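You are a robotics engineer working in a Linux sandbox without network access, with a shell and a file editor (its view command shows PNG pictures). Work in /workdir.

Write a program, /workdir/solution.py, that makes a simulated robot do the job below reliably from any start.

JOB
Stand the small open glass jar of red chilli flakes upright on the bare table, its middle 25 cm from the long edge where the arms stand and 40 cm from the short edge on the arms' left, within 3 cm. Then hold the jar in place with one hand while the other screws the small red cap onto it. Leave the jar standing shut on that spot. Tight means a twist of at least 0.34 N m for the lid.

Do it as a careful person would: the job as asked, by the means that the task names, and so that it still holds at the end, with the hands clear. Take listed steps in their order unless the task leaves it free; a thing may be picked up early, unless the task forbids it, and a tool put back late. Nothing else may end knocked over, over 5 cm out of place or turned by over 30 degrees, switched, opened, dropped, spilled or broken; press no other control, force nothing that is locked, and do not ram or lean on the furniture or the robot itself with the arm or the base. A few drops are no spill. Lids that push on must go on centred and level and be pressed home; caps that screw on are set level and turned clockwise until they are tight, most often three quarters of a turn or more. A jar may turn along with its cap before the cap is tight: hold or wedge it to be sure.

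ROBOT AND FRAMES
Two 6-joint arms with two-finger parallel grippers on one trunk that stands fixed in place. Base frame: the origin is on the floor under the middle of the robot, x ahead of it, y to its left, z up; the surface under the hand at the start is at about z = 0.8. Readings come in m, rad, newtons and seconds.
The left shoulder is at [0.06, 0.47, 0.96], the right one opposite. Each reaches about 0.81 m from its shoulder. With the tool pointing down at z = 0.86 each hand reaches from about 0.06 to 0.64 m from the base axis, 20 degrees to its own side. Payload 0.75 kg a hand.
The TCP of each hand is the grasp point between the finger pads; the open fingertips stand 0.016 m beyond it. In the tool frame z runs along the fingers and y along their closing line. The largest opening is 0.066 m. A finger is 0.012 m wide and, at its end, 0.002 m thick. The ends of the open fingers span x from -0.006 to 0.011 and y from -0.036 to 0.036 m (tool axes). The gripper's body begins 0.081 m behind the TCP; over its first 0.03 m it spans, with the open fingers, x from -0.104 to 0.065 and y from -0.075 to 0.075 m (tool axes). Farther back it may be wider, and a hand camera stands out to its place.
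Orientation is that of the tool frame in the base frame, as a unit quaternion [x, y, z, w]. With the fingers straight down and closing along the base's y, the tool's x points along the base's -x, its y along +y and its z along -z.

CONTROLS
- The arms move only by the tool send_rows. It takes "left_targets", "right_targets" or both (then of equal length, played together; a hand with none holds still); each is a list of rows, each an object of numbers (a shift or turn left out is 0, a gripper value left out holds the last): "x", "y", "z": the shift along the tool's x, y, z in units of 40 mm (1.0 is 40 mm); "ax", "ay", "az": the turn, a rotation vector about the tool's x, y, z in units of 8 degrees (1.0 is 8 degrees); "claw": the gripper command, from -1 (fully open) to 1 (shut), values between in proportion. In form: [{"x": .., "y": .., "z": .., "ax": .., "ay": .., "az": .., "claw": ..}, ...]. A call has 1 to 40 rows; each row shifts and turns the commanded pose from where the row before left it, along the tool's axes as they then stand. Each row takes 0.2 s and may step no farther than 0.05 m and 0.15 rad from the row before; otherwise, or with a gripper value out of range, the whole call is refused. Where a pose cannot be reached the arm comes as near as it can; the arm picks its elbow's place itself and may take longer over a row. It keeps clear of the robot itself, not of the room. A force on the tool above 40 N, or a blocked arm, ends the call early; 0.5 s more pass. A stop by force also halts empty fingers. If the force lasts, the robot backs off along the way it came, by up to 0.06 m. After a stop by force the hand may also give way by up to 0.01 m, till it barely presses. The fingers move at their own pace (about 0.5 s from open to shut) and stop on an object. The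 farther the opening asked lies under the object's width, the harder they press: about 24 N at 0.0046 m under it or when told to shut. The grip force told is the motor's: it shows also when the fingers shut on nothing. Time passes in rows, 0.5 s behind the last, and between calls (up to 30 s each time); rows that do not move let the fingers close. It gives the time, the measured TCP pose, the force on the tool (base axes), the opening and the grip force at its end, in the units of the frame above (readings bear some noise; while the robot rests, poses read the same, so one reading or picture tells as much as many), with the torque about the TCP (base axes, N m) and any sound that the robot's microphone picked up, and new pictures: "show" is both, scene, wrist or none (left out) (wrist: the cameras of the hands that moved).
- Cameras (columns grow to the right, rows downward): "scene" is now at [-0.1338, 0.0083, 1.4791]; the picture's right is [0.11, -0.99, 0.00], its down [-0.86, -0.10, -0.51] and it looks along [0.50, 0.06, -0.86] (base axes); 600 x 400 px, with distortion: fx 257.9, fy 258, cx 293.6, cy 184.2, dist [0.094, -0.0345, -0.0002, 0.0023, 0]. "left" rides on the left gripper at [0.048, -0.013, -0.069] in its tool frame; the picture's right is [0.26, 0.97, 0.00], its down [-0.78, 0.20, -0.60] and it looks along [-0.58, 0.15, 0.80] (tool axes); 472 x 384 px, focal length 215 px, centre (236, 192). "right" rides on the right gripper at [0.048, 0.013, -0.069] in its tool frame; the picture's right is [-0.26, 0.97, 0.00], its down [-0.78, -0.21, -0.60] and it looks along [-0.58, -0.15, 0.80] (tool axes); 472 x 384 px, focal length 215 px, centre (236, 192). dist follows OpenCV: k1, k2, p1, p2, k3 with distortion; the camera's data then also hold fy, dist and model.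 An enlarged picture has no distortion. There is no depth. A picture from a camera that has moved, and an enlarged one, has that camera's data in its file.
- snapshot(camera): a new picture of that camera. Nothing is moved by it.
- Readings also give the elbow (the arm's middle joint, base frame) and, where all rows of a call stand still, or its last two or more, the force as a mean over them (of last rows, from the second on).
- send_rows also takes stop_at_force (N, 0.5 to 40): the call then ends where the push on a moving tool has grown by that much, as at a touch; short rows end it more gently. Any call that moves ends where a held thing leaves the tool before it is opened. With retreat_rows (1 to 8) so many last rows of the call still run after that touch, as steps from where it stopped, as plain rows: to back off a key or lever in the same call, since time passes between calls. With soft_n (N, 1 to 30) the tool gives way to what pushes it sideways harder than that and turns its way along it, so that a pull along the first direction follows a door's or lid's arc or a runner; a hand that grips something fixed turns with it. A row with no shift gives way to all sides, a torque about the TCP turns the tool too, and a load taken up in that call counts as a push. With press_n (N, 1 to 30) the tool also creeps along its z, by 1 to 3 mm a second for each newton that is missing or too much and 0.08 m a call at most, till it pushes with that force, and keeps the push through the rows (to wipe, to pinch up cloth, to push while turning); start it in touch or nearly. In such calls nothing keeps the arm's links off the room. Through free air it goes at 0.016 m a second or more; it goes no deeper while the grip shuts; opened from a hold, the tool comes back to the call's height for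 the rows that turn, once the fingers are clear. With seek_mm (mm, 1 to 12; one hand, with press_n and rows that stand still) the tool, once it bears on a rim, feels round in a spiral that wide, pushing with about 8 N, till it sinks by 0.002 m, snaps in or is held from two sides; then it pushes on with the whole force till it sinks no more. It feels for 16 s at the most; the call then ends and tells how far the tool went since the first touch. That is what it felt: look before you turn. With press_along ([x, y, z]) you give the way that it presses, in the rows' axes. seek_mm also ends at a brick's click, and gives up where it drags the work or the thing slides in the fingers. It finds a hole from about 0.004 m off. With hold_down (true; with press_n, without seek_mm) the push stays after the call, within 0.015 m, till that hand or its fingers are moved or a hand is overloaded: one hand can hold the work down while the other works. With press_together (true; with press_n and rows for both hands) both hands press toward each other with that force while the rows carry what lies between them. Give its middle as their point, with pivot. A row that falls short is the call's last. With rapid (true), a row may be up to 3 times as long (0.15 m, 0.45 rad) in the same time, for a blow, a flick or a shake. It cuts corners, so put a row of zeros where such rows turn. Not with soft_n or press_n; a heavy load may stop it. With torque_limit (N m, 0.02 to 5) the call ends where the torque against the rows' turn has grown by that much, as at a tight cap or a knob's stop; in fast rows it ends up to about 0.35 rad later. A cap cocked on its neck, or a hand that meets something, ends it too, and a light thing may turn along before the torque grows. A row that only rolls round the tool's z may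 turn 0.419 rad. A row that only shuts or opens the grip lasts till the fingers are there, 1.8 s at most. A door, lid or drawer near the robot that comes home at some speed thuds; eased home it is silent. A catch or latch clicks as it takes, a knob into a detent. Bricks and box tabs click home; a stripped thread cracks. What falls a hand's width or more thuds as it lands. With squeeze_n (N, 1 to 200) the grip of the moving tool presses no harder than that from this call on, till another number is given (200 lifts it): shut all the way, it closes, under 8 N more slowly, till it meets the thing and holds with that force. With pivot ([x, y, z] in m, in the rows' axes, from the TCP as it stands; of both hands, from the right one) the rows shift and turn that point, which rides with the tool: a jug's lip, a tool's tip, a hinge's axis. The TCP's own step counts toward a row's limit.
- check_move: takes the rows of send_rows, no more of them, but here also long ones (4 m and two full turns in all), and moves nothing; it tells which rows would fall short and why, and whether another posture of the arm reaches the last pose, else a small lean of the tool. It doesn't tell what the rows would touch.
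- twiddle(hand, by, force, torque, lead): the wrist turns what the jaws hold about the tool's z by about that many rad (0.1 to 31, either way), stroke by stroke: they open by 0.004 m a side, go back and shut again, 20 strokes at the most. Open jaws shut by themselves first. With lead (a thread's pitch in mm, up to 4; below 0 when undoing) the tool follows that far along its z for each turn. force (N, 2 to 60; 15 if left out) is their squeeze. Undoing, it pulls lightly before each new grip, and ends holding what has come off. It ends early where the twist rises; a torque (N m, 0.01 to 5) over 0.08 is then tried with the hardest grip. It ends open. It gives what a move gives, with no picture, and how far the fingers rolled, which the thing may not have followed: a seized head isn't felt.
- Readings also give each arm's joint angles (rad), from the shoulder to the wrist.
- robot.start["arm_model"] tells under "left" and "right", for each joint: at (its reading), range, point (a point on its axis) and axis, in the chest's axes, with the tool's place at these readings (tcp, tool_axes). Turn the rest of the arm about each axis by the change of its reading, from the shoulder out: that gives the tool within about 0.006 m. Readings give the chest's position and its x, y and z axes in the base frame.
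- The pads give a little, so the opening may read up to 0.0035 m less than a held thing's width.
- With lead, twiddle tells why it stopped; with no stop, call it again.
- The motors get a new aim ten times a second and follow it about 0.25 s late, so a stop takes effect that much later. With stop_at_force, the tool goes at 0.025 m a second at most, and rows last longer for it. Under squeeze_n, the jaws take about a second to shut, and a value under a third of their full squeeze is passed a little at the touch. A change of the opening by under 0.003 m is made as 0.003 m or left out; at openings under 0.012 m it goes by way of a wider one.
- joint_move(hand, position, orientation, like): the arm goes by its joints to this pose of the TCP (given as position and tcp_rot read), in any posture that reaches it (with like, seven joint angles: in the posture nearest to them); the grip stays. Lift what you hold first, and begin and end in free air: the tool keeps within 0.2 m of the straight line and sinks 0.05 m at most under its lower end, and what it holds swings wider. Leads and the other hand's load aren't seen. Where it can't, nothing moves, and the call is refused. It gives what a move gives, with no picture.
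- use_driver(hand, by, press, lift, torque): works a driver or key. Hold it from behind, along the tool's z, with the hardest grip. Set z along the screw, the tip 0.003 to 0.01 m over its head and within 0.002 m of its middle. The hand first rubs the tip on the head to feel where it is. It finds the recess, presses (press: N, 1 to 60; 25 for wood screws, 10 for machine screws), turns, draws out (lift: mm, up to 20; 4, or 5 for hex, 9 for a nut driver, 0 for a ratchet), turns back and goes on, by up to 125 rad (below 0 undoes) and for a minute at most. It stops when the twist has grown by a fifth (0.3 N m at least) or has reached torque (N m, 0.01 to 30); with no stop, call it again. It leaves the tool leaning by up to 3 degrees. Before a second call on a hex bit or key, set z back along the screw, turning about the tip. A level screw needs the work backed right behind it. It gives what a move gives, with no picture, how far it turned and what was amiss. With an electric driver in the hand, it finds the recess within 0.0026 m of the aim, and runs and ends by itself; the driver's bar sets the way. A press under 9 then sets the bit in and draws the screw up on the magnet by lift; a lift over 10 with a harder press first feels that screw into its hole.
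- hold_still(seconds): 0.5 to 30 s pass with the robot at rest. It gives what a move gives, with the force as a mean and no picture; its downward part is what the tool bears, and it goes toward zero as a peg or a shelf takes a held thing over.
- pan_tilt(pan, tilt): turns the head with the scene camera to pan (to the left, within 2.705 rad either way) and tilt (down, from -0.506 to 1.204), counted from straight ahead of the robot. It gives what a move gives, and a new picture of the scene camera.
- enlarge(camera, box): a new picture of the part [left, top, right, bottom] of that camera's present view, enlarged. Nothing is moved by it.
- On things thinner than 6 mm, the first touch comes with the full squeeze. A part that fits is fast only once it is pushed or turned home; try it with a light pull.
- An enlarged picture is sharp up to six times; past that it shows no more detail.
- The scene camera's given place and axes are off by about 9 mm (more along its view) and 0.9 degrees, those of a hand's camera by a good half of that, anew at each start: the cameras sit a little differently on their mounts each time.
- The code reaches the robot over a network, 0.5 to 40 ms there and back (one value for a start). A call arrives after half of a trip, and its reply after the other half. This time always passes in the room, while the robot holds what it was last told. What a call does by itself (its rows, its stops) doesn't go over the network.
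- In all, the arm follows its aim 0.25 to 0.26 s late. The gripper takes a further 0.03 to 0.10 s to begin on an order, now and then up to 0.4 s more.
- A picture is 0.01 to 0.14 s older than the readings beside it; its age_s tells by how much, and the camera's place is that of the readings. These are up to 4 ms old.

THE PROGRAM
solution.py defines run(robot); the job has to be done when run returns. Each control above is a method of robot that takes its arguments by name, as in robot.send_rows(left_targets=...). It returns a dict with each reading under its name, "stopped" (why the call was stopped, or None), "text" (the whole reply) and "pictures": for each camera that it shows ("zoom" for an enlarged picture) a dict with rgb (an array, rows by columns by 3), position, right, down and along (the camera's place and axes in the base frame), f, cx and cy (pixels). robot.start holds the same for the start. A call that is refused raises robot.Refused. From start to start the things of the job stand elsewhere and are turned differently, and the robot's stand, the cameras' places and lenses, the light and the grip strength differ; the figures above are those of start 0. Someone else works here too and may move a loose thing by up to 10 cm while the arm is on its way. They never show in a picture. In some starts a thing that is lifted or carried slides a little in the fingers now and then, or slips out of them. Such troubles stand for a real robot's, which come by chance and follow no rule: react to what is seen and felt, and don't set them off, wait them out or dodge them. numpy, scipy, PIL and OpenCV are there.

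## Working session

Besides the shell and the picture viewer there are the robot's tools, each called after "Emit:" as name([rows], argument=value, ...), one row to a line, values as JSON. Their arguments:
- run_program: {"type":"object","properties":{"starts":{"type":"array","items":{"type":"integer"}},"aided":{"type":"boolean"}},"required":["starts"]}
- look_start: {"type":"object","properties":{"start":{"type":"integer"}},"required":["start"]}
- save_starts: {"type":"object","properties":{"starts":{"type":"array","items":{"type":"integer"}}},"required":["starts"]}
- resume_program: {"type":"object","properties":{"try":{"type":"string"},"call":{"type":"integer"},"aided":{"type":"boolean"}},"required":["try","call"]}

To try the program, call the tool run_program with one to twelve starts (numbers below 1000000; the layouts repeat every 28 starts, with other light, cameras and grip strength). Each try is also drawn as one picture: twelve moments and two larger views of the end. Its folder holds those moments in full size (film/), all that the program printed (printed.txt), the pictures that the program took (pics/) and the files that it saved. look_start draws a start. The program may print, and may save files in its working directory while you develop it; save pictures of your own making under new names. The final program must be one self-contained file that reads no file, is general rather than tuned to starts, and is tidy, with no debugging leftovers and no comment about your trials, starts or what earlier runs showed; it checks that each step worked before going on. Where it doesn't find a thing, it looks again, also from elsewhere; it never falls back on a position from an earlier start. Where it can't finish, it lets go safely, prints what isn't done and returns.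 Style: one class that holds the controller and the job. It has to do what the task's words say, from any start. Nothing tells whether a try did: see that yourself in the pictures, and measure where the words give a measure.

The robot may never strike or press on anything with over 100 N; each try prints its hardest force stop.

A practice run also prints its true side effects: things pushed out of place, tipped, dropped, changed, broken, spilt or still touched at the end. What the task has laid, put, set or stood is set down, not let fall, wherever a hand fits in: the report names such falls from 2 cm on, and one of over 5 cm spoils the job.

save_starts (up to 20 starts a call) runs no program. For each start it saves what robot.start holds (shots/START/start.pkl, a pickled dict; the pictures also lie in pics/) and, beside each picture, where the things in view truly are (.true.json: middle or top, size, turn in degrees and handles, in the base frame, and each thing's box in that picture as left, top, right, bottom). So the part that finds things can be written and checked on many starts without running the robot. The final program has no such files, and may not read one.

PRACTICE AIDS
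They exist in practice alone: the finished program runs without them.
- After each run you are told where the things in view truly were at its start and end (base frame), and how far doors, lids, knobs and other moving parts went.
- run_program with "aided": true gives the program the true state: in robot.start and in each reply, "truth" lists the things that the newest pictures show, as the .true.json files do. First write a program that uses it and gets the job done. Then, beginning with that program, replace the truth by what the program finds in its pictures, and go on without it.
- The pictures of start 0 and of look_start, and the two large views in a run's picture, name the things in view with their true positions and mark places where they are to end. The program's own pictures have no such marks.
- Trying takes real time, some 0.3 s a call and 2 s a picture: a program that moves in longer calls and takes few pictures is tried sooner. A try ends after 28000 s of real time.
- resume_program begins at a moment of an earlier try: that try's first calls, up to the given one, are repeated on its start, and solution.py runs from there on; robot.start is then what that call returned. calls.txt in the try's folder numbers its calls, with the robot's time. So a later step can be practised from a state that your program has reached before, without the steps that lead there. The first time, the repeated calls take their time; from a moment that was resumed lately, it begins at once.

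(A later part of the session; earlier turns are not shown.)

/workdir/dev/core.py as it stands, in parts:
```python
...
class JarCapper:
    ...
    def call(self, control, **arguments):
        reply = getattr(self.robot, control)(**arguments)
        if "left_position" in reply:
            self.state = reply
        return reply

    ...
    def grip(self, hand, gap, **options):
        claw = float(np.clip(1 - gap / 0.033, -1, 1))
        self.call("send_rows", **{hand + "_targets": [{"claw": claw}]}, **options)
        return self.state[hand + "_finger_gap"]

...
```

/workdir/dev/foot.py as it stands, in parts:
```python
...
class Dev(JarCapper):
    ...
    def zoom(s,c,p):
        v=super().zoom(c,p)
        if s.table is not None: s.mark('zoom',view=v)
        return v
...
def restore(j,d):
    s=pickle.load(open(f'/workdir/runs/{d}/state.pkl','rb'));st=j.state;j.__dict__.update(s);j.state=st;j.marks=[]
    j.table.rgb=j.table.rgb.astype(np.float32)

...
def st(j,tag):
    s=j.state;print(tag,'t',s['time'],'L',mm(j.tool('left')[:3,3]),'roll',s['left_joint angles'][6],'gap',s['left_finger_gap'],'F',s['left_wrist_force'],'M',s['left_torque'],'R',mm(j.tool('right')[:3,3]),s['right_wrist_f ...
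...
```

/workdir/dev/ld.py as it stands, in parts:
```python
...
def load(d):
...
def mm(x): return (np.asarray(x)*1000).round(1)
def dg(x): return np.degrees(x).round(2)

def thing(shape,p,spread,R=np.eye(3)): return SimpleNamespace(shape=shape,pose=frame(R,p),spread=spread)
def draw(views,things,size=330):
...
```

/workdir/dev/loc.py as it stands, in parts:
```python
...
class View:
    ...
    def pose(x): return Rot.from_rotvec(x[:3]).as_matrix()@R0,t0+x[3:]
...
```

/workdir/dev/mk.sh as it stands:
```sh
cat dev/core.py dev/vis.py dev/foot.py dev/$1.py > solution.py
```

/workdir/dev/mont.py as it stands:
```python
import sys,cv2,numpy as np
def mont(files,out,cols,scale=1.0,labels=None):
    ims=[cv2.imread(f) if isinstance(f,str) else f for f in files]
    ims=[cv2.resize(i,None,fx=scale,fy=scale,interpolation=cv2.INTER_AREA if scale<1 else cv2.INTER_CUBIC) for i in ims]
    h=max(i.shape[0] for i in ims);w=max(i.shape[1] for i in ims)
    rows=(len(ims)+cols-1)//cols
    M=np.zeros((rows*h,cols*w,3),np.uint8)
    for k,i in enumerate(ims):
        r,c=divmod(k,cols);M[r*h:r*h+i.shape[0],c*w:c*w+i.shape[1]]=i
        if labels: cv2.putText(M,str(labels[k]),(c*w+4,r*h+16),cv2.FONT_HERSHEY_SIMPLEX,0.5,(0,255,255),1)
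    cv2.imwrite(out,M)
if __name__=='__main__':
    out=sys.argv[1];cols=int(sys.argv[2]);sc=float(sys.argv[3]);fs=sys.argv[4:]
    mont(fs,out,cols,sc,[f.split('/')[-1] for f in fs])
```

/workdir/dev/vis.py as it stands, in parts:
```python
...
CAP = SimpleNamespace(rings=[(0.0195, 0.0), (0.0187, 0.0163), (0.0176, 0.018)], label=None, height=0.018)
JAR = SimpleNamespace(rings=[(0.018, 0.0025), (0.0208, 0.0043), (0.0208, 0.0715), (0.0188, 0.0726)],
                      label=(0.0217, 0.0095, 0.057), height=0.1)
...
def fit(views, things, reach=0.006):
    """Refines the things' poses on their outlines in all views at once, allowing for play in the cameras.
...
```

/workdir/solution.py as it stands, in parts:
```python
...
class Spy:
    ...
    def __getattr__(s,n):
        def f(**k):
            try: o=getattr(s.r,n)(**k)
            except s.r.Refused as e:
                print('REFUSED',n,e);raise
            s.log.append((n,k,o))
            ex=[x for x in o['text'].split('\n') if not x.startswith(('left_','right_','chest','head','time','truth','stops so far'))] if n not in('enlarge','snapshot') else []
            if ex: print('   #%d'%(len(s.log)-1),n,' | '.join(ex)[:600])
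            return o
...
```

```bash
cd /workdir; sed -i "s/'left_','right_','chest'/'left_','right_','left joints allow','right joints allow','chest'/" dev/foot.py; d=$(ls -d runs/* | tail -1); grep -v -e "joints allow.*\]$" -e "look #.*False" -e "go left" $d/out.txt | cut -c1-230
```

```text
 gauge first #3 off [2.8 0.  9.2] tilts [0.31 0.28] [4.31 1.07] [0.37 0.61 0.36] [0.96 0.39 0.99] | truth [ 4.  1. 10.] 0 4 yaw -77.0 -92.0 L [459.3 131.5 932.7] F [3.5, -2.4, -6.3]
 gauge coarse #8 off [-1.6 -0.7  4. ] tilts [0.56 0.47] [0.77 0.03] [0.35 0.64 0.31] [0.99 0.39 0.9 ] | truth [-1.  0.  5.] 0 1 yaw -77.0 -92.0 L [453.6 130.4 927.1] F [-1.9, 1.4, -8.7]
 gauge fine #11 off [1.  0.2 5.4] tilts [0.45 0.48] [-0.54 -0.89] [0.36 0.61 0.33] [0.99 0.39 0.91] | truth [1. 1. 6.] 0 0 yaw -77.0 -92.0 L [456.  131.1 928.6] F [4.3, -4.2, -4.3]
 gauge fine #14 off [ 0.4 -1.   6.5] tilts [0.54 0.45] [-0.23 -0.23] [0.36 0.62 0.34] [0.97 0.39 0.92] | truth [1. 0. 7.] 0 0 yaw -77.0 -92.0 L [455.5 130.3 929.8] F [5.4, -4.3, -5.3]
 gauge fine #17 off [-1.5  0.2  7.3] tilts [0.55 0.48] [-0.67 -1.06] [0.38 0.61 0.32] [0.99 0.42 0.94] | truth [-1.  1.  8.] 0 1 yaw -77.0 -92.0 L [453.8 131.2 930.5] F [-2.3, 2.8, -8.5]
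 gauge 0 touch #20 off [-2.1 -0.7 -0.2] tilts [0.59 0.42] [ 0.96 -0.79] [0.38 0.62 0.3 ] [0.99 0.39 0.92] | truth [-2.  0.  0.] 0 1 yaw -77.0 -92.0 L [453.6 130.4 923. ] F [-13.8, 11.8, 0.6]
 gauge 0 down #23 off [-1.9 -0.8 -0.2] tilts [0.6  0.31] [ 0.74 -0.61] [0.42 0.61 0.3 ] [0.97 0.38 0.97] | truth [-1. -1.  0.] 0 1 yaw -77.0 -92.0 L [453.9 130.3 922.8] F [2.6, -1.1, 9.0]
 gauge 0 down #26 off [-1.9 -0.8 -0.3] tilts [0.65 0.36] [ 0.72 -0.78] [0.39 0.62 0.31] [0.99 0.38 0.94] | truth [-1. -1.  0.] 0 1 yaw -77.0 -92.0 L [453.9 130.3 922.8] F [-2.5, 3.6, 8.8]
 gauge 0 down #29 off [-1.8 -0.7 -0.6] tilts [0.69 0.29] [ 0.25 -1.28] [0.4  0.61 0.3 ] [1.   0.4  0.96] | truth [-1. -1.  0.] 0 1 yaw -77.0 -92.0 L [454.1 130.2 922.6] F [-2.8, 2.5, 9.9]
 gauge up #32 off [-1.5 -2.   9.1] tilts [0.72 0.42] [-0.78 -0.79] [0.35 0.62 0.34] [1.   0.44 0.94] | truth [-1. -2. 10.] 0 1 yaw -77.0 -92.0 L [453.7 128.9 932.2] F [9.5, -8.4, -3.2]
 gauge coarse #35 off [ 1.3 -0.9  3.3] tilts [0.6  0.46] [0.92 0.64] [0.34 0.61 0.33] [0.99 0.41 0.98] | truth [2. 0. 4.] 0 1 yaw -77.0 -92.0 L [457.4 130.7 926.8] F [-18.2, 14.4, -3.2]
 gauge fine #38 off [ 2.  -1.3  3.6] tilts [0.48 0.73] [0.36 1.09] [0.39 0.63 0.33] [0.98 0.38 0.99] | truth [2. 0. 4.] 0 1 yaw -77.0 -92.0 L [457.7 130.7 927.1] F [-14.1, 11.1, -3.1]
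 gauge fine #41 off [ 1.3 -0.7  3.4] tilts [0.52 0.7 ] [0.92 0.69] [0.35 0.62 0.32] [0.98 0.39 0.96] | truth [2. 0. 4.] 0 1 yaw -77.0 -92.0 L [457.3 131.1 926.8] F [-16.0, 12.3, -3.6]
 gauge fine #44 off [ 0.8 -0.1  3.4] tilts [0.62 0.6 ] [1.15 0.5 ] [0.32 0.61 0.31] [1.   0.4  0.99] | truth [1. 1. 4.] 0 1 yaw -77.0 -92.0 L [456.6 131.6 926.9] F [-11.2, 9.6, -1.1]
 gauge 1r touch #47 off [-0.1 -0.1 -2.6] tilts [0.64 0.55] [1.76 0.2 ] [0.33 0.61 0.33] [0.99 0.39 0.99] | truth [ 1.  0. -2.] 0 2 yaw -77.0 -92.0 L [456.3 131.5 920.9] F [-11.8, 10.1, -0.4]
 gauge 1r down #50 off [ 0.1 -0.7 -4.1] tilts [0.86 0.51] [2.03 0.52] [0.38 0.61 0.3 ] [0.97 0.38 0.98] | truth [ 1.  0. -4.] 0 2 yaw -77.0 -92.0 L [456.7 131.  919.2] F [-4.4, 1.9, 3.3]
 gauge 1r down #53 off [ -0.5  -0.4 -10.4] tilts [0.71 0.98] [ 2.64 -0.21] [0.48 0.61 0.32] [0.98 0.37 0.96] | truth [  0.   1. -10.] 1 3 yaw -77.0 -92.0 L [456.3 131.7 912.9] F [-14.9, 12.7, -2.3]
 gauge 1r down #56 off [ -0.6  -0.7 -11.7] tilts [1.16 0.85] [ 0.67 -0.24] [0.49 0.59 0.3 ] [1.   0.37 0.97] | truth [  0.   0. -11.] 1 1 yaw -77.0 -92.0 L [456.2 131.3 911.5] F [-3.1, 2.1, 4.7]
 gauge up #59 off [ 2.1 -0.6  8.2] tilts [0.94 0.71] [-0.99  1.47] [0.3  0.64 0.28] [0.99 0.4  0.99] | truth [3. 1. 9.] 0 2 yaw -77.0 -92.0 L [458.  131.6 931.5] F [10.9, -9.3, -3.5]
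 gauge coarse #62 off [ 1.9 -1.6  6.1] tilts [0.92 0.67] [0.54 0.9 ] [0.36 0.63 0.28] [0.98 0.41 0.97] | truth [3. 0. 7.] 0 1 yaw -77.0 -92.0 L [458.4 130.6 929.7] F [-10.8, 7.1, 0.5]
 gauge fine #65 off [ 2.2 -1.6  5.2] tilts [0.9  0.72] [0.4  0.38] [0.3  0.62 0.29] [0.99 0.4  1.  ] | truth [3. 0. 6.] 0 1 yaw -77.0 -92.0 L [458.6 130.5 928.8] F [-17.2, 12.7, -2.9]
 gauge fine #68 off [ 1.8 -1.   4.4] tilts [0.87 0.66] [ 0.79 -0.09] [0.36 0.64 0.28] [0.94 0.39 1.  ] | truth [3. 0. 5.] 0 1 yaw -77.0 -92.0 L [458.5 131.  928.1] F [-19.2, 15.2, -4.6]
 gauge 2r touch #71 off [ 2.  -1.4 -0.7] tilts [0.94 0.74] [ 1.66 -0.14] [0.39 0.61 0.3 ] [1.   0.39 1.  ] | truth [3. 0. 0.] 0 1 yaw -77.0 -92.0 L [458.7 130.4 922.9] F [1.4, -1.5, 10.2]
 gauge 2r down #74 off [ 2.6 -1.6 -0.7] tilts [0.76 0.65] [1.9  0.29] [0.37 0.62 0.28] [0.98 0.37 1.  ] | truth [ 3. -1.  0.] 0 1 yaw -77.0 -92.0 L [459.5 130.2 923. ] F [-0.9, 0.0, 11.6]
 gauge 2r down #77 off [ 2.8 -1.6 -0.7] tilts [0.78 0.6 ] [2.02 0.09] [0.31 0.61 0.31] [0.98 0.38 1.  ] | truth [ 4. -1.  0.] 0 1 yaw -77.0 -92.0 L [459.7 130.3 922.9] F [-15.6, 12.6, 4.9]
 gauge 2r down #80 off [ 3.1 -1.7 -0.6] tilts [0.68 0.63] [1.95 0.13] [0.37 0.61 0.3 ] [0.97 0.38 0.99] | truth [ 4. -1.  0.] 0 1 yaw -77.0 -92.0 L [460.  130.1 922.9] F [-2.0, 1.5, 13.5]
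 gauge up #83 off [ 4.5 -2.2  9. ] tilts [0.59 0.66] [0.78 1.09] [0.35 0.63 0.32] [0.92 0.4  0.98] | truth [ 5. -1. 10.] 0 1 yaw -77.0 -92.0 L [460.3 129.9 932.4] F [19.8, -16.8, 1.8]
 gauge coarse #86 off [-1.4 -2.   6.2] tilts [0.57 0.54] [-0.26  1.07] [0.38 0.62 0.31] [0.97 0.44 0.98] | truth [-1. -1.  7.] 0 1 yaw -77.0 -92.0 L [454.5 130.1 929.2] F [22.1, -17.9, 1.0]
 gauge fine #89 off [-1.7 -2.   6.2] tilts [0.71 0.61] [-0.27  0.9 ] [0.35 0.6  0.29] [0.98 0.41 0.97] | truth [-1. -1.  7.] 0 1 yaw -77.0 -92.0 L [454.2 130.2 929.3] F [21.0, -17.4, 1.3]
 gauge fine #92 off [-0.7 -0.   5.8] tilts [0.73 0.63] [-0.61 -0.18] [0.29 0.63 0.28] [0.98 0.42 0.97] | truth [0. 1. 7.] 0 0 yaw -77.0 -92.0 L [455.2 131.9 929.2] F [20.1, -17.9, 2.1]
 gauge fine #95 off [-1.8 -1.5  6.4] tilts [0.77 0.66] [-0.13  0.59] [0.32 0.62 0.29] [0.98 0.44 0.97] | truth [-1.  0.  7.] 0 0 yaw -77.0 -92.0 L [454.2 130.5 929.8] F [-3.6, 3.4, -7.9]
 gauge -2t touch #98 off [-2.4 -2.5 -0.5] tilts [0.8  0.58] [0.26 0.13] [0.42 0.61 0.31] [0.98 0.4  0.98] | truth [-2. -2.  0.] 0 0 yaw -77.0 -92.0 L [454.4 129.3 923. ] F [-16.9, 14.7, 1.8]
 gauge -2t down #101 off [-2.2 -2.9 -0.4] tilts [0.85 0.82] [0.06 0.09] [0.47 0.62 0.3 ] [1.   0.39 1.  ] | truth [-1. -2.  0.] 0 0 yaw -77.0 -92.0 L [454.6 129.  922.8] F [4.5, -4.1, 14.0]
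 gauge -2t down #104 off [-1.9 -3.  -0.5] tilts [0.78 0.74] [ 0.17 -0.11] [0.44 0.6  0.3 ] [0.99 0.39 0.97] | truth [-1. -2.  0.] 0 0 yaw -77.0 -92.0 L [454.4 128.7 922.8] F [-16.2, 13.9, 6.8]
 gauge -2t down #107 off [-2.  -2.7 -0.6] tilts [0.82 0.55] [ 0.1 -0.2] [0.42 0.62 0.31] [0.97 0.4  0.98] | truth [-1. -2.  0.] 0 0 yaw -77.0 -92.0 L [454.5 128.8 922.7] F [0.8, -0.1, 17.3]
 gauge up #110 off [-2.  -2.9  5.1] tilts [0.92 0.4 ] [-0.1   0.42] [0.4  0.64 0.31] [0.99 0.43 1.  ] | truth [-1. -2.  6.] 0 1 yaw -77.0 -92.0 L [454.4 128.7 928.3] F [14.0, -12.2, -2.5]
 gauge coarse #113 off [-1.6  1.2  5.6] tilts [0.73 0.51] [ 0.07 -0.36] [0.3  0.6  0.29] [0.97 0.4  0.99] | truth [-1.  2.  6.] 0 0 yaw -77.0 -92.0 L [454.7 132.7 928.9] F [6.8, -7.3, -4.6]
 gauge fine #116 off [-3.4  2.7  5.8] tilts [0.77 0.53] [0.73 0.25] [0.31 0.61 0.29] [0.96 0.39 0.97] | truth [-2.  3.  6.] 0 1 yaw -77.0 -92.0 L [453.2 134.2 929.3] F [2.4, -2.0, -6.1]
 gauge fine #119 off [-2.4  2.2  6.4] tilts [0.66 0.55] [0.06 0.12] [0.28 0.61 0.29] [0.97 0.38 0.99] | truth [-2.  3.  7.] 0 0 yaw -77.0 -92.0 L [453.9 133.9 929.4] F [12.0, -10.6, -1.5]
 gauge -3r touch #122 off [-2.6  1.4 -0.4] tilts [0.69 0.47] [ 0.28 -0.08] [0.32 0.61 0.28] [0.97 0.32 1.  ] | truth [-2.  2.  0.] 0 0 yaw -77.0 -92.0 L [454.  133.  922.9] F [-5.6, 3.8, 5.7]
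 gauge -3r down #125 off [-2.5  1.2 -0.3] tilts [0.67 0.67] [0.3  0.32] [0.28 0.61 0.31] [0.98 0.33 1.  ] | truth [-2.  2.  0.] 0 0 yaw -77.0 -92.0 L [454.  132.9 922.9] F [-11.6, 9.1, 7.4]
 gauge -3r down #128 off [-2.5  1.1 -0.5] tilts [0.77 0.72] [ 0.03 -0.31] [0.39 0.62 0.31] [0.99 0.37 1.  ] | truth [-2.  2.  0.] 0 0 yaw -77.0 -92.0 L [454.2 132.7 922.8] F [-13.6, 10.9, 7.3]
 gauge -3r down #131 off [-2.4  1.  -0.4] tilts [0.8  0.76] [-0.05 -0.3 ] [0.35 0.61 0.33] [0.97 0.34 1.  ] | truth [-2.  2.  0.] 0 0 yaw -77.0 -92.0 L [454.7 132.4 922.8] F [-15.6, 12.7, 8.5]
 gauge up #134 off [-1.3  1.3  6.8] tilts [0.64 0.78] [-1.15  0.37] [0.28 0.61 0.31] [0.97 0.4  1.  ] | truth [-1.  2.  7.] 0 1 yaw -77.0 -92.0 L [454.6 133.  929.8] F [16.9, -13.7, -1.3]
```

```bash
cd /workdir; cat > dev/t.py <<'E'
from ld import *
j=load('013_start0')
ims=[]
for k in (7,11):
    ms=j.marks[3*k:3*k+3];views=[m['view'] for m in ms];t=ms[-1]['truth']
    o=np.array([0.003,-0.002,0])
    jar=thing(JAR,t['spice jar']['centre']+o-[0,0,0.05],(0.005,0.001,0.02));cap=thing(CAP,t['lid']['centre']+o-[0,0,0.009],(0.005,0.005,0.1))
    fit(views,[jar,cap],0.004);print(ms[0]['call'],dg(jar.pose[:2,2]),mm(jar.pose[:3,3]));
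    for d in fit.x[10:].reshape(-1,6): print('   ',dg(d[:3]),mm(d[3:]))
    ims+=draw(views,[jar,cap],520)
mont(ims,'/workdir/dev/m.png',3,1.0)
E
cd dev; python3 t.py
```

```text
25 [0.48 0.29] [458.5 131.6 800. ]
    [ 0.16  0.12 -0.01] [ 0.3  0.  -0.4]
    [0.42 0.19 0.02] [-0.7  0.5 -0.3]
    [-0.05 -0.04  0.  ] [ 0.1 -0.1  0.2]
37 [0.38 0.47] [458.3 131.5 800.1]
    [0.17 0.08 0.01] [ 0.3  0.4 -0.9]
    [ 0.44  0.09 -0.01] [-0.8  0.5 -0.3]
    [-0.04 -0.03  0.  ] [ 0.2 -0.2  0.2]
```

View /workdir/dev/m.png

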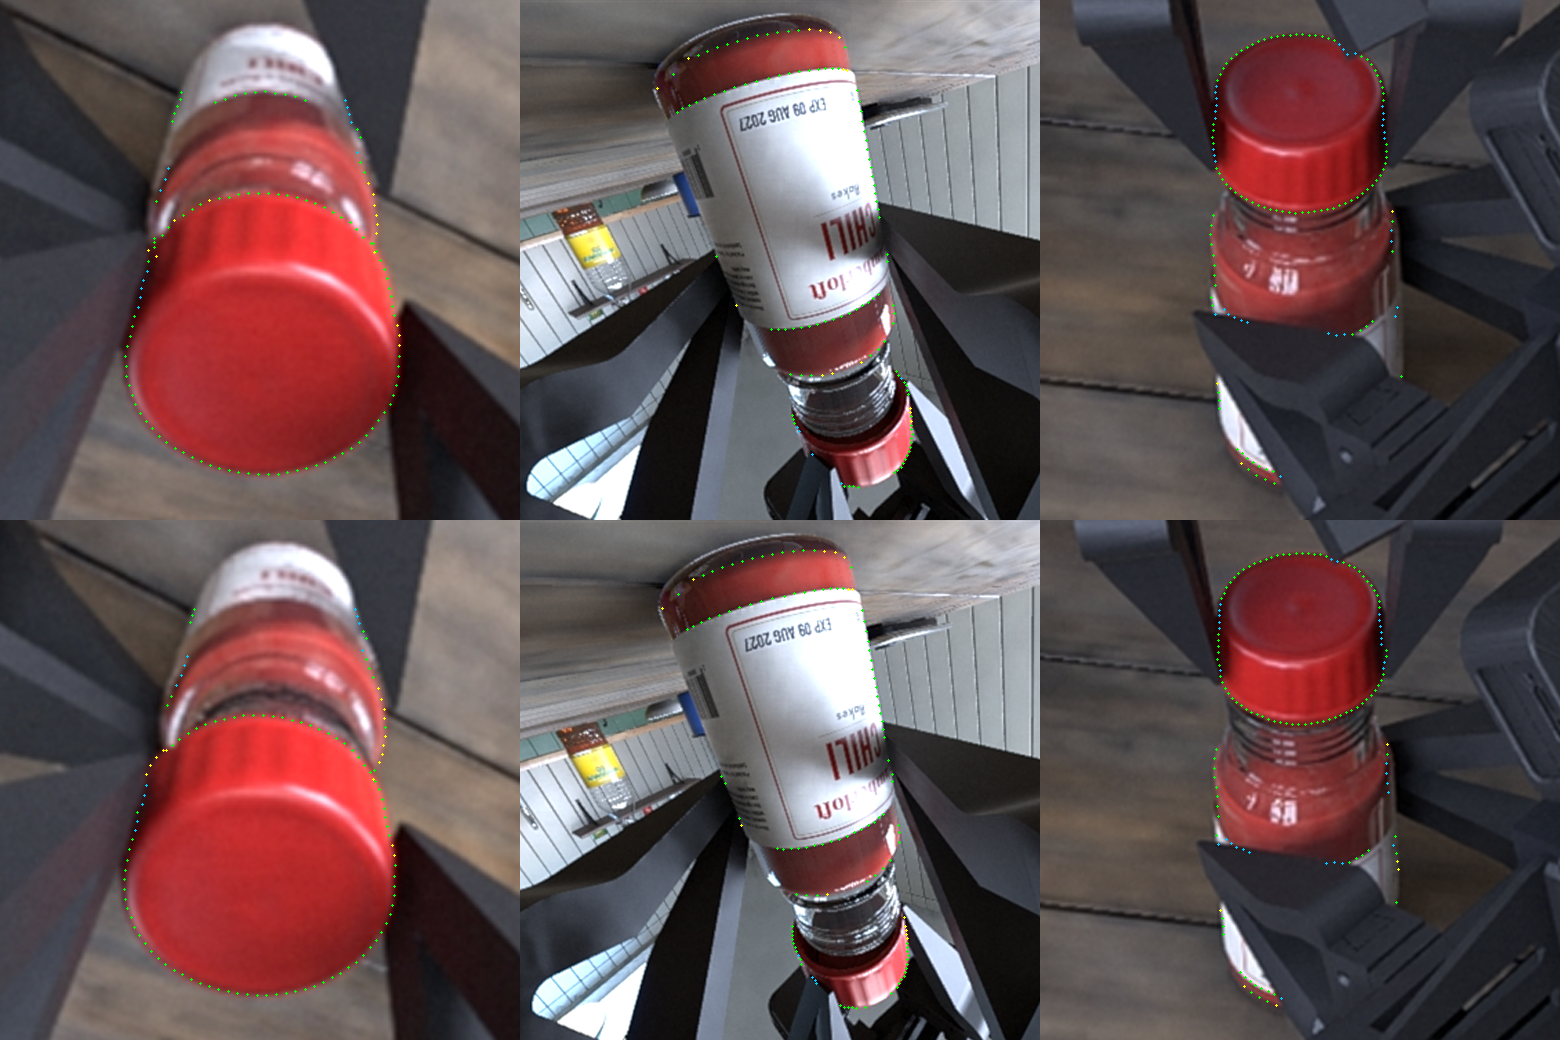

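```bash
cd /workdir; sed -n '1,3p;$p' runs/013_start0/calls.txt; cat > dev/s7.py <<'E'
def script(j,spy):
    restore(j,'013_start0')
    d=[d for d in j.drives if d['call']==45 and d['hand']=='left'][-1];j.aim['left']=d['aim'].copy();j.aim['left'][1]+=0.009/0.525
    p=np.array([0.459,0.132,0.9]);st(j,'start')
    j.grip('left',0.047);st(j,'open')
    def roll(a,n,**k):
        j.call('send_rows',left_targets=[{'az':float(np.degrees(a)/8/n)}]*n,**k)
    for k in range(7):
        roll(-(1.5-(j.state['left_joint angles'][6]-0.86)),5);st(j,'back')
        if k==0: j.zoom(p,4)
        j.grip('left',0);st(j,'shut')
        for i in range(2):
            roll(0.75,5,torque_limit=0.5);st(j,'turn')
            if j.state['stopped']: break
        j.call('hold_still',seconds=0.5);st(j,'still')
        stop=j.state['stopped']
        j.zoom(p,6)
        j.grip('left',0.047);st(j,'open')
E
sh dev/mk.sh s7
```

```text
1 1.7 s joint_move
2 3.1 s joint_move
3 4.2 s pan_tilt
216 215.7 s enlarge
```

Emit:
resume_program(try="013_start0", call=138, aided=true)

```text
start 0: the program ran to its end; ended at 219 s after 49 calls; force stops 0; side effects: spice chilli is still touched; picture: runs/014_start0/film.png
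truly, at the start (base frame, m): spice jar middle [0.39, -0.19, 0.858], turned -90.0 degrees; plank table top [0.77, -0.39, 0.8], turned -90.0 degrees; lid middle [0.35, 0.07, 0.809], turned -90.0 degrees; cereal bowl middle [0.39, -0.19, 0.834], turned -90.0 degrees; onion piece middle [0.64, -0.282, 0.82], turned 49.0 degrees; onion piece middle [0.646, -0.308, 0.822], turned -90.0 degrees; onion piece middle [0.658, -0.259, 0.82], turned 47.0 degrees; onion piece middle [0.659, -0.277, 0.82], turned -90.0 degrees; onion piece middle [0.681, -0.256, 0.82], turned -149.0 degrees; onion piece middle [0.663, -0.381, 0.822], turned -90.0 degrees
truly, at the end (base frame, m): spice jar middle [0.444, 0.129, 0.851], turned -141.0 degrees; plank table top [0.77, -0.39, 0.8], turned -90.0 degrees; lid middle [0.44, 0.127, 0.896], turned -63.0 degrees; kitchen scale tare button middle [0.524, 0.34, 0.819], slid to -0.0 (shut 0.0, open 0.002); kitchen scale middle [0.61, 0.395, 0.809], turned -90.0 degrees; cereal bowl middle [0.39, -0.19, 0.834], turned -90.0 degrees
truly, parts that move: kitchen scale tare button slides from 0 (shut) to 2 (open) mm: -0 at the start, -0 to -0 on the way, -0 at the end
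```

```bash
cd /workdir; d=$(ls -d runs/* | tail -1); python3 - <<E
import re
t=open('$d/out.txt').read().replace('\n       spice jar',' | jar')
t=re.sub(r' R \[.*?\] \[.*?\] \[.*?\]','',t)
print(t[:9000])
E
```

```text
start t 160.0 L [457.6 131.6 922.8] roll 0.871 gap 0.0373 F [-15.1, 13.1, 7.3] M [-0.2, -0.17, -0.01] | jar [0.456, 0.134, 0.85] yaw -77.0 tilt 0 | lid [0.458, 0.134, 0.909] yaw -92.0 tilt 0
open t 161.7 L [457.7 131.3 922.8] roll 0.871 gap 0.0473 F [-6.3, 5.9, -2.4] M [-0.2, -0.16, -0.01] | jar [0.456, 0.134, 0.85] yaw -77.0 tilt 0 | lid [0.456, 0.134, 0.898] yaw -88.0 tilt 0
back t 163.2 L [456.8 131.9 910.9] roll 2.351 gap 0.0473 F [7.2, -4.6, 5.0] M [0.2, 0.27, -0.01] | jar [0.456, 0.134, 0.85] yaw -77.0 tilt 0 | lid [0.456, 0.134, 0.898] yaw -88.0 tilt 0
shut t 164.7 L [457.7 132.5 910.4] roll 2.356 gap 0.0377 F [12.2, -9.0, 8.0] M [0.2, 0.31, -0.03] | jar [0.456, 0.134, 0.85] yaw -77.0 tilt 0 | lid [0.455, 0.134, 0.898] yaw -88.0 tilt 0
turn t 166.3 L [457.7 132.7 910.1] roll 1.623 gap 0.0377 F [-8.5, 8.7, 0.1] M [-0.35, -0.6, 0.04] | jar [0.455, 0.135, 0.85] yaw -77.0 tilt 0 | lid [0.455, 0.135, 0.897] yaw -130.0 tilt 0
turn t 167.8 L [456.9 132.2 909.7] roll 0.869 gap 0.0377 F [-9.6, 7.8, 0.1] M [-0.46, -0.6, 0.06] | jar [0.454, 0.136, 0.85] yaw -77.0 tilt 1 | lid [0.454, 0.135, 0.897] yaw -173.0 tilt 1
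still t 168.8 L [456.8 132.2 909.7] roll 0.866 gap 0.0377 F [-8.2, 6.7, -0.1] M [-0.44, -0.57, 0.05] | jar [0.454, 0.136, 0.85] yaw -77.0 tilt 1 | lid [0.454, 0.135, 0.897] yaw -174.0 tilt 1
open t 170.7 L [456.9 132.1 909.7] roll 0.866 gap 0.0477 F [-2.0, 3.4, -1.4] M [-0.17, -0.08, 0.01] | jar [0.454, 0.135, 0.85] yaw -77.0 tilt 1 | lid [0.454, 0.135, 0.897] yaw -173.0 tilt 1
back t 172.2 L [456.5 132.4 909.8] roll 2.346 gap 0.0477 F [-3.1, 3.2, 1.6] M [0.11, 0.13, -0.02] | jar [0.454, 0.135, 0.85] yaw -77.0 tilt 1 | lid [0.454, 0.135, 0.897] yaw -173.0 tilt 1
shut t 173.6 L [456.5 132.3 909.8] roll 2.351 gap 0.0381 F [-11.1, 8.5, 0.5] M [-0.25, -0.26, 0.03] | jar [0.454, 0.135, 0.85] yaw -77.0 tilt 1 | lid [0.454, 0.135, 0.897] yaw -173.0 tilt 1
turn t 175.3 L [457.  132.2 909.4] roll 1.614 gap 0.0381 F [-3.4, 3.2, 0.3] M [-0.15, 0.0, 0.12] | jar [0.455, 0.135, 0.85] yaw -77.0 tilt 1 | lid [0.454, 0.135, 0.896] yaw 145.0 tilt 1
turn t 176.8 L [457.1 132.1 909.1] roll 0.866 gap 0.0381 F [-2.3, 2.5, 0.0] M [-0.28, -0.12, 0.11] | jar [0.454, 0.135, 0.85] yaw -77.0 tilt 1 | lid [0.454, 0.135, 0.896] yaw 102.0 tilt 1
still t 177.8 L [457.1 132.1 909. ] roll 0.864 gap 0.0381 F [-4.7, 3.6, 1.1] M [-0.44, -0.24, 0.07] | jar [0.454, 0.135, 0.85] yaw -77.0 tilt 1 | lid [0.454, 0.135, 0.896] yaw 102.0 tilt 1
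open t 179.2 L [457.1 132.  909. ] roll 0.864 gap 0.0471 F [-3.9, 3.3, -0.8] M [-0.12, -0.09, -0.01] | jar [0.454, 0.135, 0.85] yaw -77.0 tilt 1 | lid [0.454, 0.135, 0.896] yaw 102.0 tilt 1
back t 180.8 L [456.5 131.9 908.2] roll 2.339 gap 0.0471 F [-2.6, 2.5, -0.2] M [-0.21, -0.3, -0.02] | jar [0.454, 0.135, 0.85] yaw -77.0 tilt 1 | lid [0.454, 0.135, 0.896] yaw 102.0 tilt 1
shut t 182.2 L [456.4 132.1 908.2] roll 2.349 gap 0.038 F [11.5, -8.0, 7.6] M [0.25, 0.48, 0.0] | jar [0.454, 0.135, 0.85] yaw -77.0 tilt 1 | lid [0.454, 0.135, 0.896] yaw 102.0 tilt 1
turn t 183.7 L [456.9 132.2 907.9] roll 1.613 gap 0.038 F [-4.8, 4.8, -0.1] M [-0.33, -0.32, 0.07] | jar [0.455, 0.135, 0.85] yaw -77.0 tilt 0 | lid [0.454, 0.135, 0.895] yaw 60.0 tilt 0
turn t 185.3 L [456.5 132.1 907.3] roll 0.88 gap 0.038 F [2.1, -1.9, 1.7] M [0.19, 0.05, 0.38] | jar [0.454, 0.135, 0.85] yaw -77.0 tilt 1 | lid [0.454, 0.135, 0.895] yaw 18.0 tilt 1
still t 186.3 L [456.5 132.1 907.2] roll 0.878 gap 0.038 F [2.6, -1.9, 2.6] M [0.15, 0.06, 0.4] | jar [0.454, 0.135, 0.85] yaw -77.0 tilt 1 | lid [0.454, 0.135, 0.895] yaw 18.0 tilt 1
open t 187.3 L [455.8 132.9 907.5] roll 0.857 gap 0.0469 F [-15.4, 13.5, -3.5] M [-0.26, -0.24, 0.05] | jar [0.454, 0.135, 0.85] yaw -77.0 tilt 0 | lid [0.454, 0.135, 0.895] yaw 18.0 tilt 0
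back t 188.8 L [455.8 132.5 907.5] roll 2.344 gap 0.0469 F [-16.7, 13.3, -3.5] M [-0.22, -0.27, 0.02] | jar [0.454, 0.135, 0.85] yaw -77.0 tilt 0 | lid [0.454, 0.135, 0.895] yaw 18.0 tilt 0
shut t 190.3 L [456.2 132.8 907.6] roll 2.351 gap 0.0373 F [4.1, -2.4, 5.4] M [0.24, 0.43, -0.01] | jar [0.454, 0.135, 0.85] yaw -77.0 tilt 1 | lid [0.454, 0.135, 0.895] yaw 18.0 tilt 1
turn t 192.6 L [452.4 127.5 907.9] roll 1.642 gap 0.0373 F [3.5, -6.3, 5.7] M [-0.15, 0.32, 0.49] | jar [0.449, 0.129, 0.85] yaw -112.0 tilt 1 | lid [0.45, 0.13, 0.895] yaw -23.0 tilt 1
turn t 194.5 L [454.1 127.8 908. ] roll 0.887 gap 0.0373 F [7.4, -10.1, 7.0] M [0.02, 0.43, 0.42] | jar [0.449, 0.13, 0.851] yaw -143.0 tilt 3 | lid [0.451, 0.13, 0.895] yaw -65.0 tilt 3
still t 195.6 L [454.  127.8 907.8] roll 0.887 gap 0.0373 F [10.5, -11.1, 7.5] M [0.02, 0.44, 0.47] | jar [0.449, 0.13, 0.851] yaw -143.0 tilt 3 | lid [0.451, 0.13, 0.895] yaw -65.0 tilt 3
open t 196.5 L [455.6 130.4 907.8] roll 0.862 gap 0.0473 F [-6.0, 4.3, -0.5] M [-0.3, -0.19, 0.11] | jar [0.45, 0.129, 0.851] yaw -143.0 tilt 3 | lid [0.452, 0.13, 0.895] yaw -64.0 tilt 3
back t 198.1 L [456.1 132.  907.9] roll 2.34 gap 0.0473 F [-10.6, 8.7, -2.6] M [-0.14, -0.36, -0.05] | jar [0.45, 0.129, 0.851] yaw -143.0 tilt 3 | lid [0.452, 0.13, 0.895] yaw -64.0 tilt 3
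shut t 199.5 L [455.1 130.9 908. ] roll 2.346 gap 0.0381 F [-11.0, 8.4, 0.5] M [-0.35, -0.21, -0.12] | jar [0.452, 0.128, 0.851] yaw -143.0 tilt 2 | lid [0.453, 0.129, 0.895] yaw -64.0 tilt 2
   #33 send_rows stopped in row 3 (left hand): the torque grew by the amount asked; the commanded pose is now the measured one
turn t 200.7 L [456.4 131.9 907.8] roll 2.145 gap 0.0374 F [-5.0, 3.8, -1.4] M [-0.11, -0.21, -0.2] | jar [0.452, 0.127, 0.85] yaw -146.0 tilt 2 | lid [0.453, 0.128, 0.895] yaw -67.0 tilt 2
still t 201.7 L [456.4 131.8 907.8] roll 2.149 gap 0.0374 F [-4.1, 4.1, -0.5] M [-0.06, -0.15, -0.17] | jar [0.452, 0.127, 0.85] yaw -146.0 tilt 2 | lid [0.453, 0.127, 0.895] yaw -67.0 tilt 2
open t 203.1 L [456.4 131.8 907.8] roll 2.149 gap 0.0475 F [-3.8, 2.6, -0.6] M [-0.16, -0.06, -0.01] | jar [0.452, 0.127, 0.85] yaw -146.0 tilt 2 | lid [0.453, 0.127, 0.895] yaw -67.0 tilt 2
back t 204.7 L [456.4 131.8 907.9] roll 2.367 gap 0.0475 F [-4.6, 4.2, -1.6] M [-0.16, -0.13, -0.02] | jar [0.452, 0.127, 0.85] yaw -146.0 tilt 2 | lid [0.453, 0.127, 0.895] yaw -67.0 tilt 2
shut t 206.1 L [455.3 131.1 907.9] roll 2.368 gap 0.0382 F [-3.5, 3.2, 1.0] M [-0.09, -0.13, 0.01] | jar [0.453, 0.127, 0.85] yaw -146.0 tilt 2 | lid [0.454, 0.127, 0.895] yaw -67.0 tilt 2
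   #39 send_rows stopped in row 3 (left hand): the torque grew by the amount asked; the commanded pose is now the measured one
turn t 207.4 L [457.5 133.  908.1] roll 2.11 gap 0.0374 F [-4.8, 4.0, -0.1] M [-0.13, -0.28, -0.16] | jar [0.453, 0.126, 0.85] yaw -146.0 tilt 1 | lid [0.454, 0.125, 0.895] yaw -67.0 tilt 1
still t 208.4 L [457.5 132.9 908.1] roll 2.114 gap 0.0374 F [-4.1, 4.5, 0.3] M [-0.18, -0.17, -0.23] | jar [0.453, 0.126, 0.85] yaw -145.0 tilt 1 | lid [0.454, 0.125, 0.895] yaw -67.0 tilt 1
open t 209.8 L [457.5 132.8 908.2] roll 2.114 gap 0.0475 F [-2.9, 3.5, -1.1] M [-0.13, -0.06, -0.02] | jar [0.453, 0.126, 0.85] yaw -145.0 tilt 1 | lid [0.454, 0.125, 0.895] yaw -67.0 tilt 1
back t 211.4 L [457.5 132.9 908.1] roll 2.367 gap 0.0475 F [5.5, -4.7, 1.7] M [0.21, 0.18, -0.02] | jar [0.453, 0.126, 0.85] yaw -145.0 tilt 1 | lid [0.454, 0.125, 0.895] yaw -67.0 tilt 1
shut t 212.3 L [456.4 131.8 908.1] roll 2.372 gap 0.0374 F [4.7, -3.7, 1.8] M [0.01, 0.01, -0.04] | jar [0.454, 0.125, 0.85] yaw -146.0 tilt 1 | lid [0.455, 0.125, 0.895] yaw -67.0 tilt 1
turn t 214.7 L [466.2 142.  908.8] roll 1.639 gap 0.0281 F [1.4, 8.2, -0.1] M [-0.09, 0.13, 0.2] | jar [0.452, 0.126, 0.85] yaw -145.0 tilt 1 | lid [0.451, 0.125, 0.895] yaw -66.0 tilt 1
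   #46 send_rows stopped in row 4 (left hand): the held thing left the tool; the commanded pose is now the measured one
turn t 216.3 L [466.9 141.5 910.2] roll 1.087 gap 0.0 F [-3.2, 3.4, -0.5] M [-0.06, 0.02, 0.0] | jar [0.444, 0.129, 0.851] yaw -141.0 tilt 7 | lid [0.44, 0.127, 0.896] yaw -63.0 tilt 7
still t 217.4 L [466.9 141.5 910.2] roll 1.087 gap 0.0 F [-3.0, 3.3, -0.9] M [-0.06, 0.04, -0.03] | jar [0.444, 0.129, 0.851] yaw -141.0 tilt 7 | lid [0.44, 0.127, 0.896] yaw -63.0 tilt 7
open t 219.0 L [467.  141.5 910.3] roll 1.087 gap 0.0469 F [-4.2, 3.7, -0.2] M [-0.16, -0.1, 0.04] | jar [0.444, 0.129, 0.851] yaw -141.0 tilt 7 | lid [0.44, 0.127, 0.896] yaw -63.0 tilt 7
```

```bash
cd /workdir; cat > dev/t.py <<'E'
from ld import *
j=load('013_start0')
print('want | moved | aim-q after   (mrad)')
D=[d for d in j.drives if d['hand']=='left']
for d in D[-52:]:
    f=lambda x:' '.join('%5.1f'%v for v in x*1000)
    print('%3d'%d['call'],f(d['target']-d['q0']),'|',f(d['q']-d['q0']),'|',f(d['aim']-d['q']))
E
cd dev; python3 t.py
```

```text
want | moved | aim-q after   (mrad)
 11 450.1 138.3 372.8  -0.7 -533.3 1050.7 | 450.3 140.7 372.1  -4.8 -526.7 1052.0 |   2.8  -0.4   8.7   3.4 -12.5   5.7
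 13  98.5 663.1 -829.4  14.9 178.2 -2439.3 | 100.6 666.8 -830.9  16.8 185.2 -2435.0 |   0.8  -3.3 -13.5   1.1  -1.0 -11.3
 15 222.7 -156.1 238.4 -10.1 -86.4 3035.0 | 220.3 -143.2 244.9 -10.9 -92.0 3034.0 |   3.9 -43.0   1.9  -2.2  -5.0   7.1
 17  49.2 152.5   4.4  -1.0 -168.8 -1655.3 |  49.6 158.3   6.0  -3.2 -165.7 -1655.0 |   2.8  -8.1   2.3   1.0  -9.8 -10.3
 19 -295.7 -552.7 366.3   1.8 177.4 106.3 | -293.1 -554.9 361.0   0.9 178.0 112.0 |  -5.6 -36.8   8.1   0.1   0.4   1.1
 20 -541.0 -314.5  10.4   0.8 311.0 -144.1 | -543.9 -327.8  23.0  -0.0 302.0 -150.0 |  -2.0 -24.2  -6.2   0.1   9.7  -4.3
 48 838.8 813.4 -640.5   1.6 -162.5 1040.4 | 826.5 816.4 -633.5   5.9 -172.2 1033.0 |  15.2  -9.4 -21.0  -5.8   0.8  10.2
 49  12.3  96.3 234.4  -4.3 -331.1   7.1 |  11.8  99.2 227.6  -0.0 -332.3  11.0 |  10.5 -11.4   4.4  -6.7  -0.9   4.1
 50   0.5  -3.0   6.8  -4.3   1.2  -3.9 |   3.3   0.3   8.1  -6.5  -6.3   5.0 |   7.2 -11.8   1.1  -4.5   5.4  -0.9
 52  -2.1  55.4  36.6   2.2 -89.7  -8.0 |  -5.0  53.9  39.2   1.0 -96.6  -7.0 |   0.1  -9.1  -1.1   2.9   5.6  -7.0
 53   2.9   1.5  -2.6   1.2   6.9  -1.0 |  -0.8  -0.1   0.3   3.7   1.3  -9.0 |  13.7  -9.0  -1.4  -0.8  12.6   2.0
 54   3.7   1.6  -2.9  -2.5   5.6   8.0 |   3.7   0.4  -0.5  -6.7   5.5   9.0 |  10.0  -9.3  -1.0  -0.9  12.7   4.3
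 58  -1.9 -31.7 -16.9   1.3  46.2  -5.9 |  -4.9  -5.5 -23.9   0.0  49.3 -14.0 |   2.2 -54.3 -11.9  -3.9   9.6   1.3
 59 -365.2 -373.8 610.4   1.1 -258.6 -360.2 | -363.9 -371.1 601.9   0.1 -253.5 -357.0 |  -0.0 -49.2   8.1  -4.0  -1.5  -4.3
 78   0.5 -174.4 -163.7   1.3 344.1  -1.0 |  -3.2 -180.5 -158.2   0.4 340.7  -5.0 |   5.0 -42.4 -19.4  -4.0  13.9   2.7
 79 132.3 529.2 -816.8   1.0 291.4 132.8 | 135.4 534.5 -824.4  -3.3 299.5 137.0 |   6.9 -14.8 -10.2  -0.7   4.9   0.4
 81  -3.3   3.2  69.4   4.2 -78.5  -5.2 |  -6.9   2.5  73.2   7.1 -77.6  -7.0 |   4.0 -12.6   1.8   0.0  -0.9  -1.6
 82   3.6   0.7  -3.7  -2.9  -0.9   1.8 |   2.0   2.2  -1.9   0.0  -2.0  -1.0 |   9.4 -14.7 -14.3  -5.1   1.0  -0.6
  1   0.0  -6.3 -29.2  -0.0  35.5   0.1 |   1.5   1.8 -33.3  -2.2  37.8   0.0 |   8.1 -52.3 -10.2  -2.9   5.0  -0.6
  4  27.7 -46.4  97.5 -57.6 -93.6  38.2 |  26.1 -42.6 100.2 -51.9 -97.6  35.0 |  10.9 -54.0   0.3 -10.8   3.3   4.8
  5   1.6  -3.8  -2.7  -5.6   3.9   3.2 |   1.7  -0.7   1.7  -9.1   1.9   1.0 |   9.8 -56.0  -1.4  -5.6   7.7   3.8
  6  -0.2  -3.2  -4.3   3.5   2.0   2.2 |   2.1  -1.0  -3.2   4.0   3.3  -0.0 |   7.7 -58.2 -12.6   0.3   6.4   3.8
  9  -3.2   0.1   0.0   0.0  -3.5   0.0 |  -4.1  -0.6  -2.1   1.0  -1.8   0.0 |   3.8 -56.9 -10.1  -0.7   0.4   3.8
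 12   1.5  -0.1   0.0   0.0   2.9   0.0 |   0.4  -1.3  -0.3   0.1   0.4   2.0 |  10.9 -54.8  -9.7  -0.8   8.9   1.8
 15  -0.9  -0.1   0.0   0.0   4.5   0.0 |   0.7  -0.2  -1.1   0.2  11.1  -0.0 |   8.7 -54.2  -7.9  -0.8   2.3   1.8
 18   0.0  17.8   0.0   0.0   0.0   0.0 |  -0.3  16.5  -3.9   3.9   0.7   0.0 |   9.0 -11.3  -3.7  -4.8   1.6   1.8
 30   0.0 -16.4   0.0   0.0   0.0   0.0 |   0.9 -17.4  -1.4   3.3   1.7  -2.0 |   6.3 -57.2  -1.5  -3.0   1.8   1.8
 33 -19.4  10.4  -5.5  34.4  -0.3 -24.5 | -19.2  10.5  -3.0  34.9  -3.2 -23.0 |   3.3 -11.8 -15.1  -0.0   4.8  -3.6
 36   0.3  -0.0   0.0   0.0   2.5   0.0 |  -0.2   0.2  -0.8  -0.1   0.1  -1.0 |   5.5 -14.9 -11.3  -1.9   6.7  -2.6
 39   0.6  -0.1   0.0   0.0   6.0   0.0 |   0.0   1.9  -1.9   0.0   5.1   0.0 |   5.7 -16.7  -9.1  -1.9   7.6  -2.6
 42   0.7  -0.0   0.0   0.0   2.0   0.0 |   0.2  -0.4   0.5   0.5   3.6  -0.0 |   5.6 -17.0  -7.8  -2.3   5.7  -2.6
 45   0.0  10.3   0.0   0.0   0.0   0.0 |  -0.5  12.2  -1.4   2.8   0.4   0.0 |   6.2 -13.6  -5.7  -5.1   4.0  -2.6
 57   0.0 -37.6   0.0   0.0   0.0   0.0 |  -2.1 -38.0   1.0  -0.0   0.4  -2.0 |   7.8 -57.1  -3.0  -5.2   3.9  -0.6
 60  -3.5  33.5 -48.5  12.1  49.2  -6.1 |  -2.5  28.2 -43.8   9.6  44.1  -2.0 |   2.4  -7.8 -19.8   2.6  10.8  -7.2
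 63   0.0  -0.0   0.0   0.0   2.3   0.0 |  -0.7   1.9  -0.3   1.7  -0.2  -1.0 |   3.1  -9.9 -19.4   0.9  11.8  -6.2
 66   0.4  -0.0   0.0   0.0   3.3   0.0 |  -1.1   4.9  -7.1   1.0  11.9  -0.0 |   4.2 -15.4 -11.0  -0.1   3.2  -6.2
 69   0.0  12.3   0.0   0.0   0.0   0.0 |  -0.5  10.1  -0.1   3.8  -2.1  -2.0 |   4.8  -7.1  -7.6  -3.8   3.8  -4.2
 81   0.0 -16.5   0.0   0.0   0.0   0.0 |   0.3 -16.1   0.6  -0.6  -1.4   0.0 |   5.2 -57.6   1.0  -1.7   2.9  -4.2
 84   9.4 -16.2  41.8  -8.0 -23.3  10.4 |   9.7 -20.3  45.8  -7.3 -29.7  10.0 |   9.7 -53.4  -2.9  -7.3   6.8   4.3
 87  -0.8  -0.0   0.0   0.0   0.9   0.0 |   0.1  -0.3   0.3   0.0   0.4   0.0 |   9.6 -52.6  -4.5  -7.4   6.8   4.3
 90  -1.2   0.0   0.0   0.0  -0.1   0.0 |  -2.9  -0.7   1.8  -2.0  -0.8   0.0 |   4.0 -50.9  -7.7  -5.4   8.6   4.3
 93   2.9   0.0   0.0   0.0  -2.4   0.0 |   3.0  -0.4  -0.1   0.0   0.1   4.0 |   9.7 -50.4  -7.7  -5.4   2.4   0.3
 96   0.0  16.1   0.0   0.0   0.0   0.0 |   3.3  16.9  -6.5  -4.3   1.0   3.0 |   6.2  -8.7  -0.8  -1.2   1.5  -2.7
108   0.0 -16.3   0.0   0.0   0.0   0.0 |  -0.5 -14.4   7.1   1.8  -6.7   0.0 |   6.2 -56.5  -0.5  -3.2   2.4  -2.7
111 -11.7  -1.2   2.0  11.5  12.7 -13.5 |  -9.6  -0.5  -0.5   8.8  11.9 -10.0 |   1.9 -55.2  -0.7   4.6   6.5 -10.7
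114  -0.2  -0.0   0.0   0.0   4.3   0.0 |  -0.7  -2.4   4.3   1.5   1.1  -2.0 |   2.6 -52.4  -5.2   3.1   9.5  -8.7
117  -0.3   0.0   0.0   0.0  -6.0   0.0 |  -0.3  -0.2   0.3  -0.1  -3.6   0.0 |   3.1 -52.0  -4.4   3.3   0.1  -8.7
120   0.0  16.0   0.0   0.0   0.0   0.0 |  -0.2  10.7   3.3   3.9  -9.0  -9.0 |   3.4  -3.1  -7.6  -0.6   9.0   0.3
132   0.0 -15.9   0.0   0.0   0.0   0.0 |   0.0 -16.1   5.1  -2.0  -1.7  -0.0 |   4.1 -55.7  -0.7  -0.7   1.9   0.3
```

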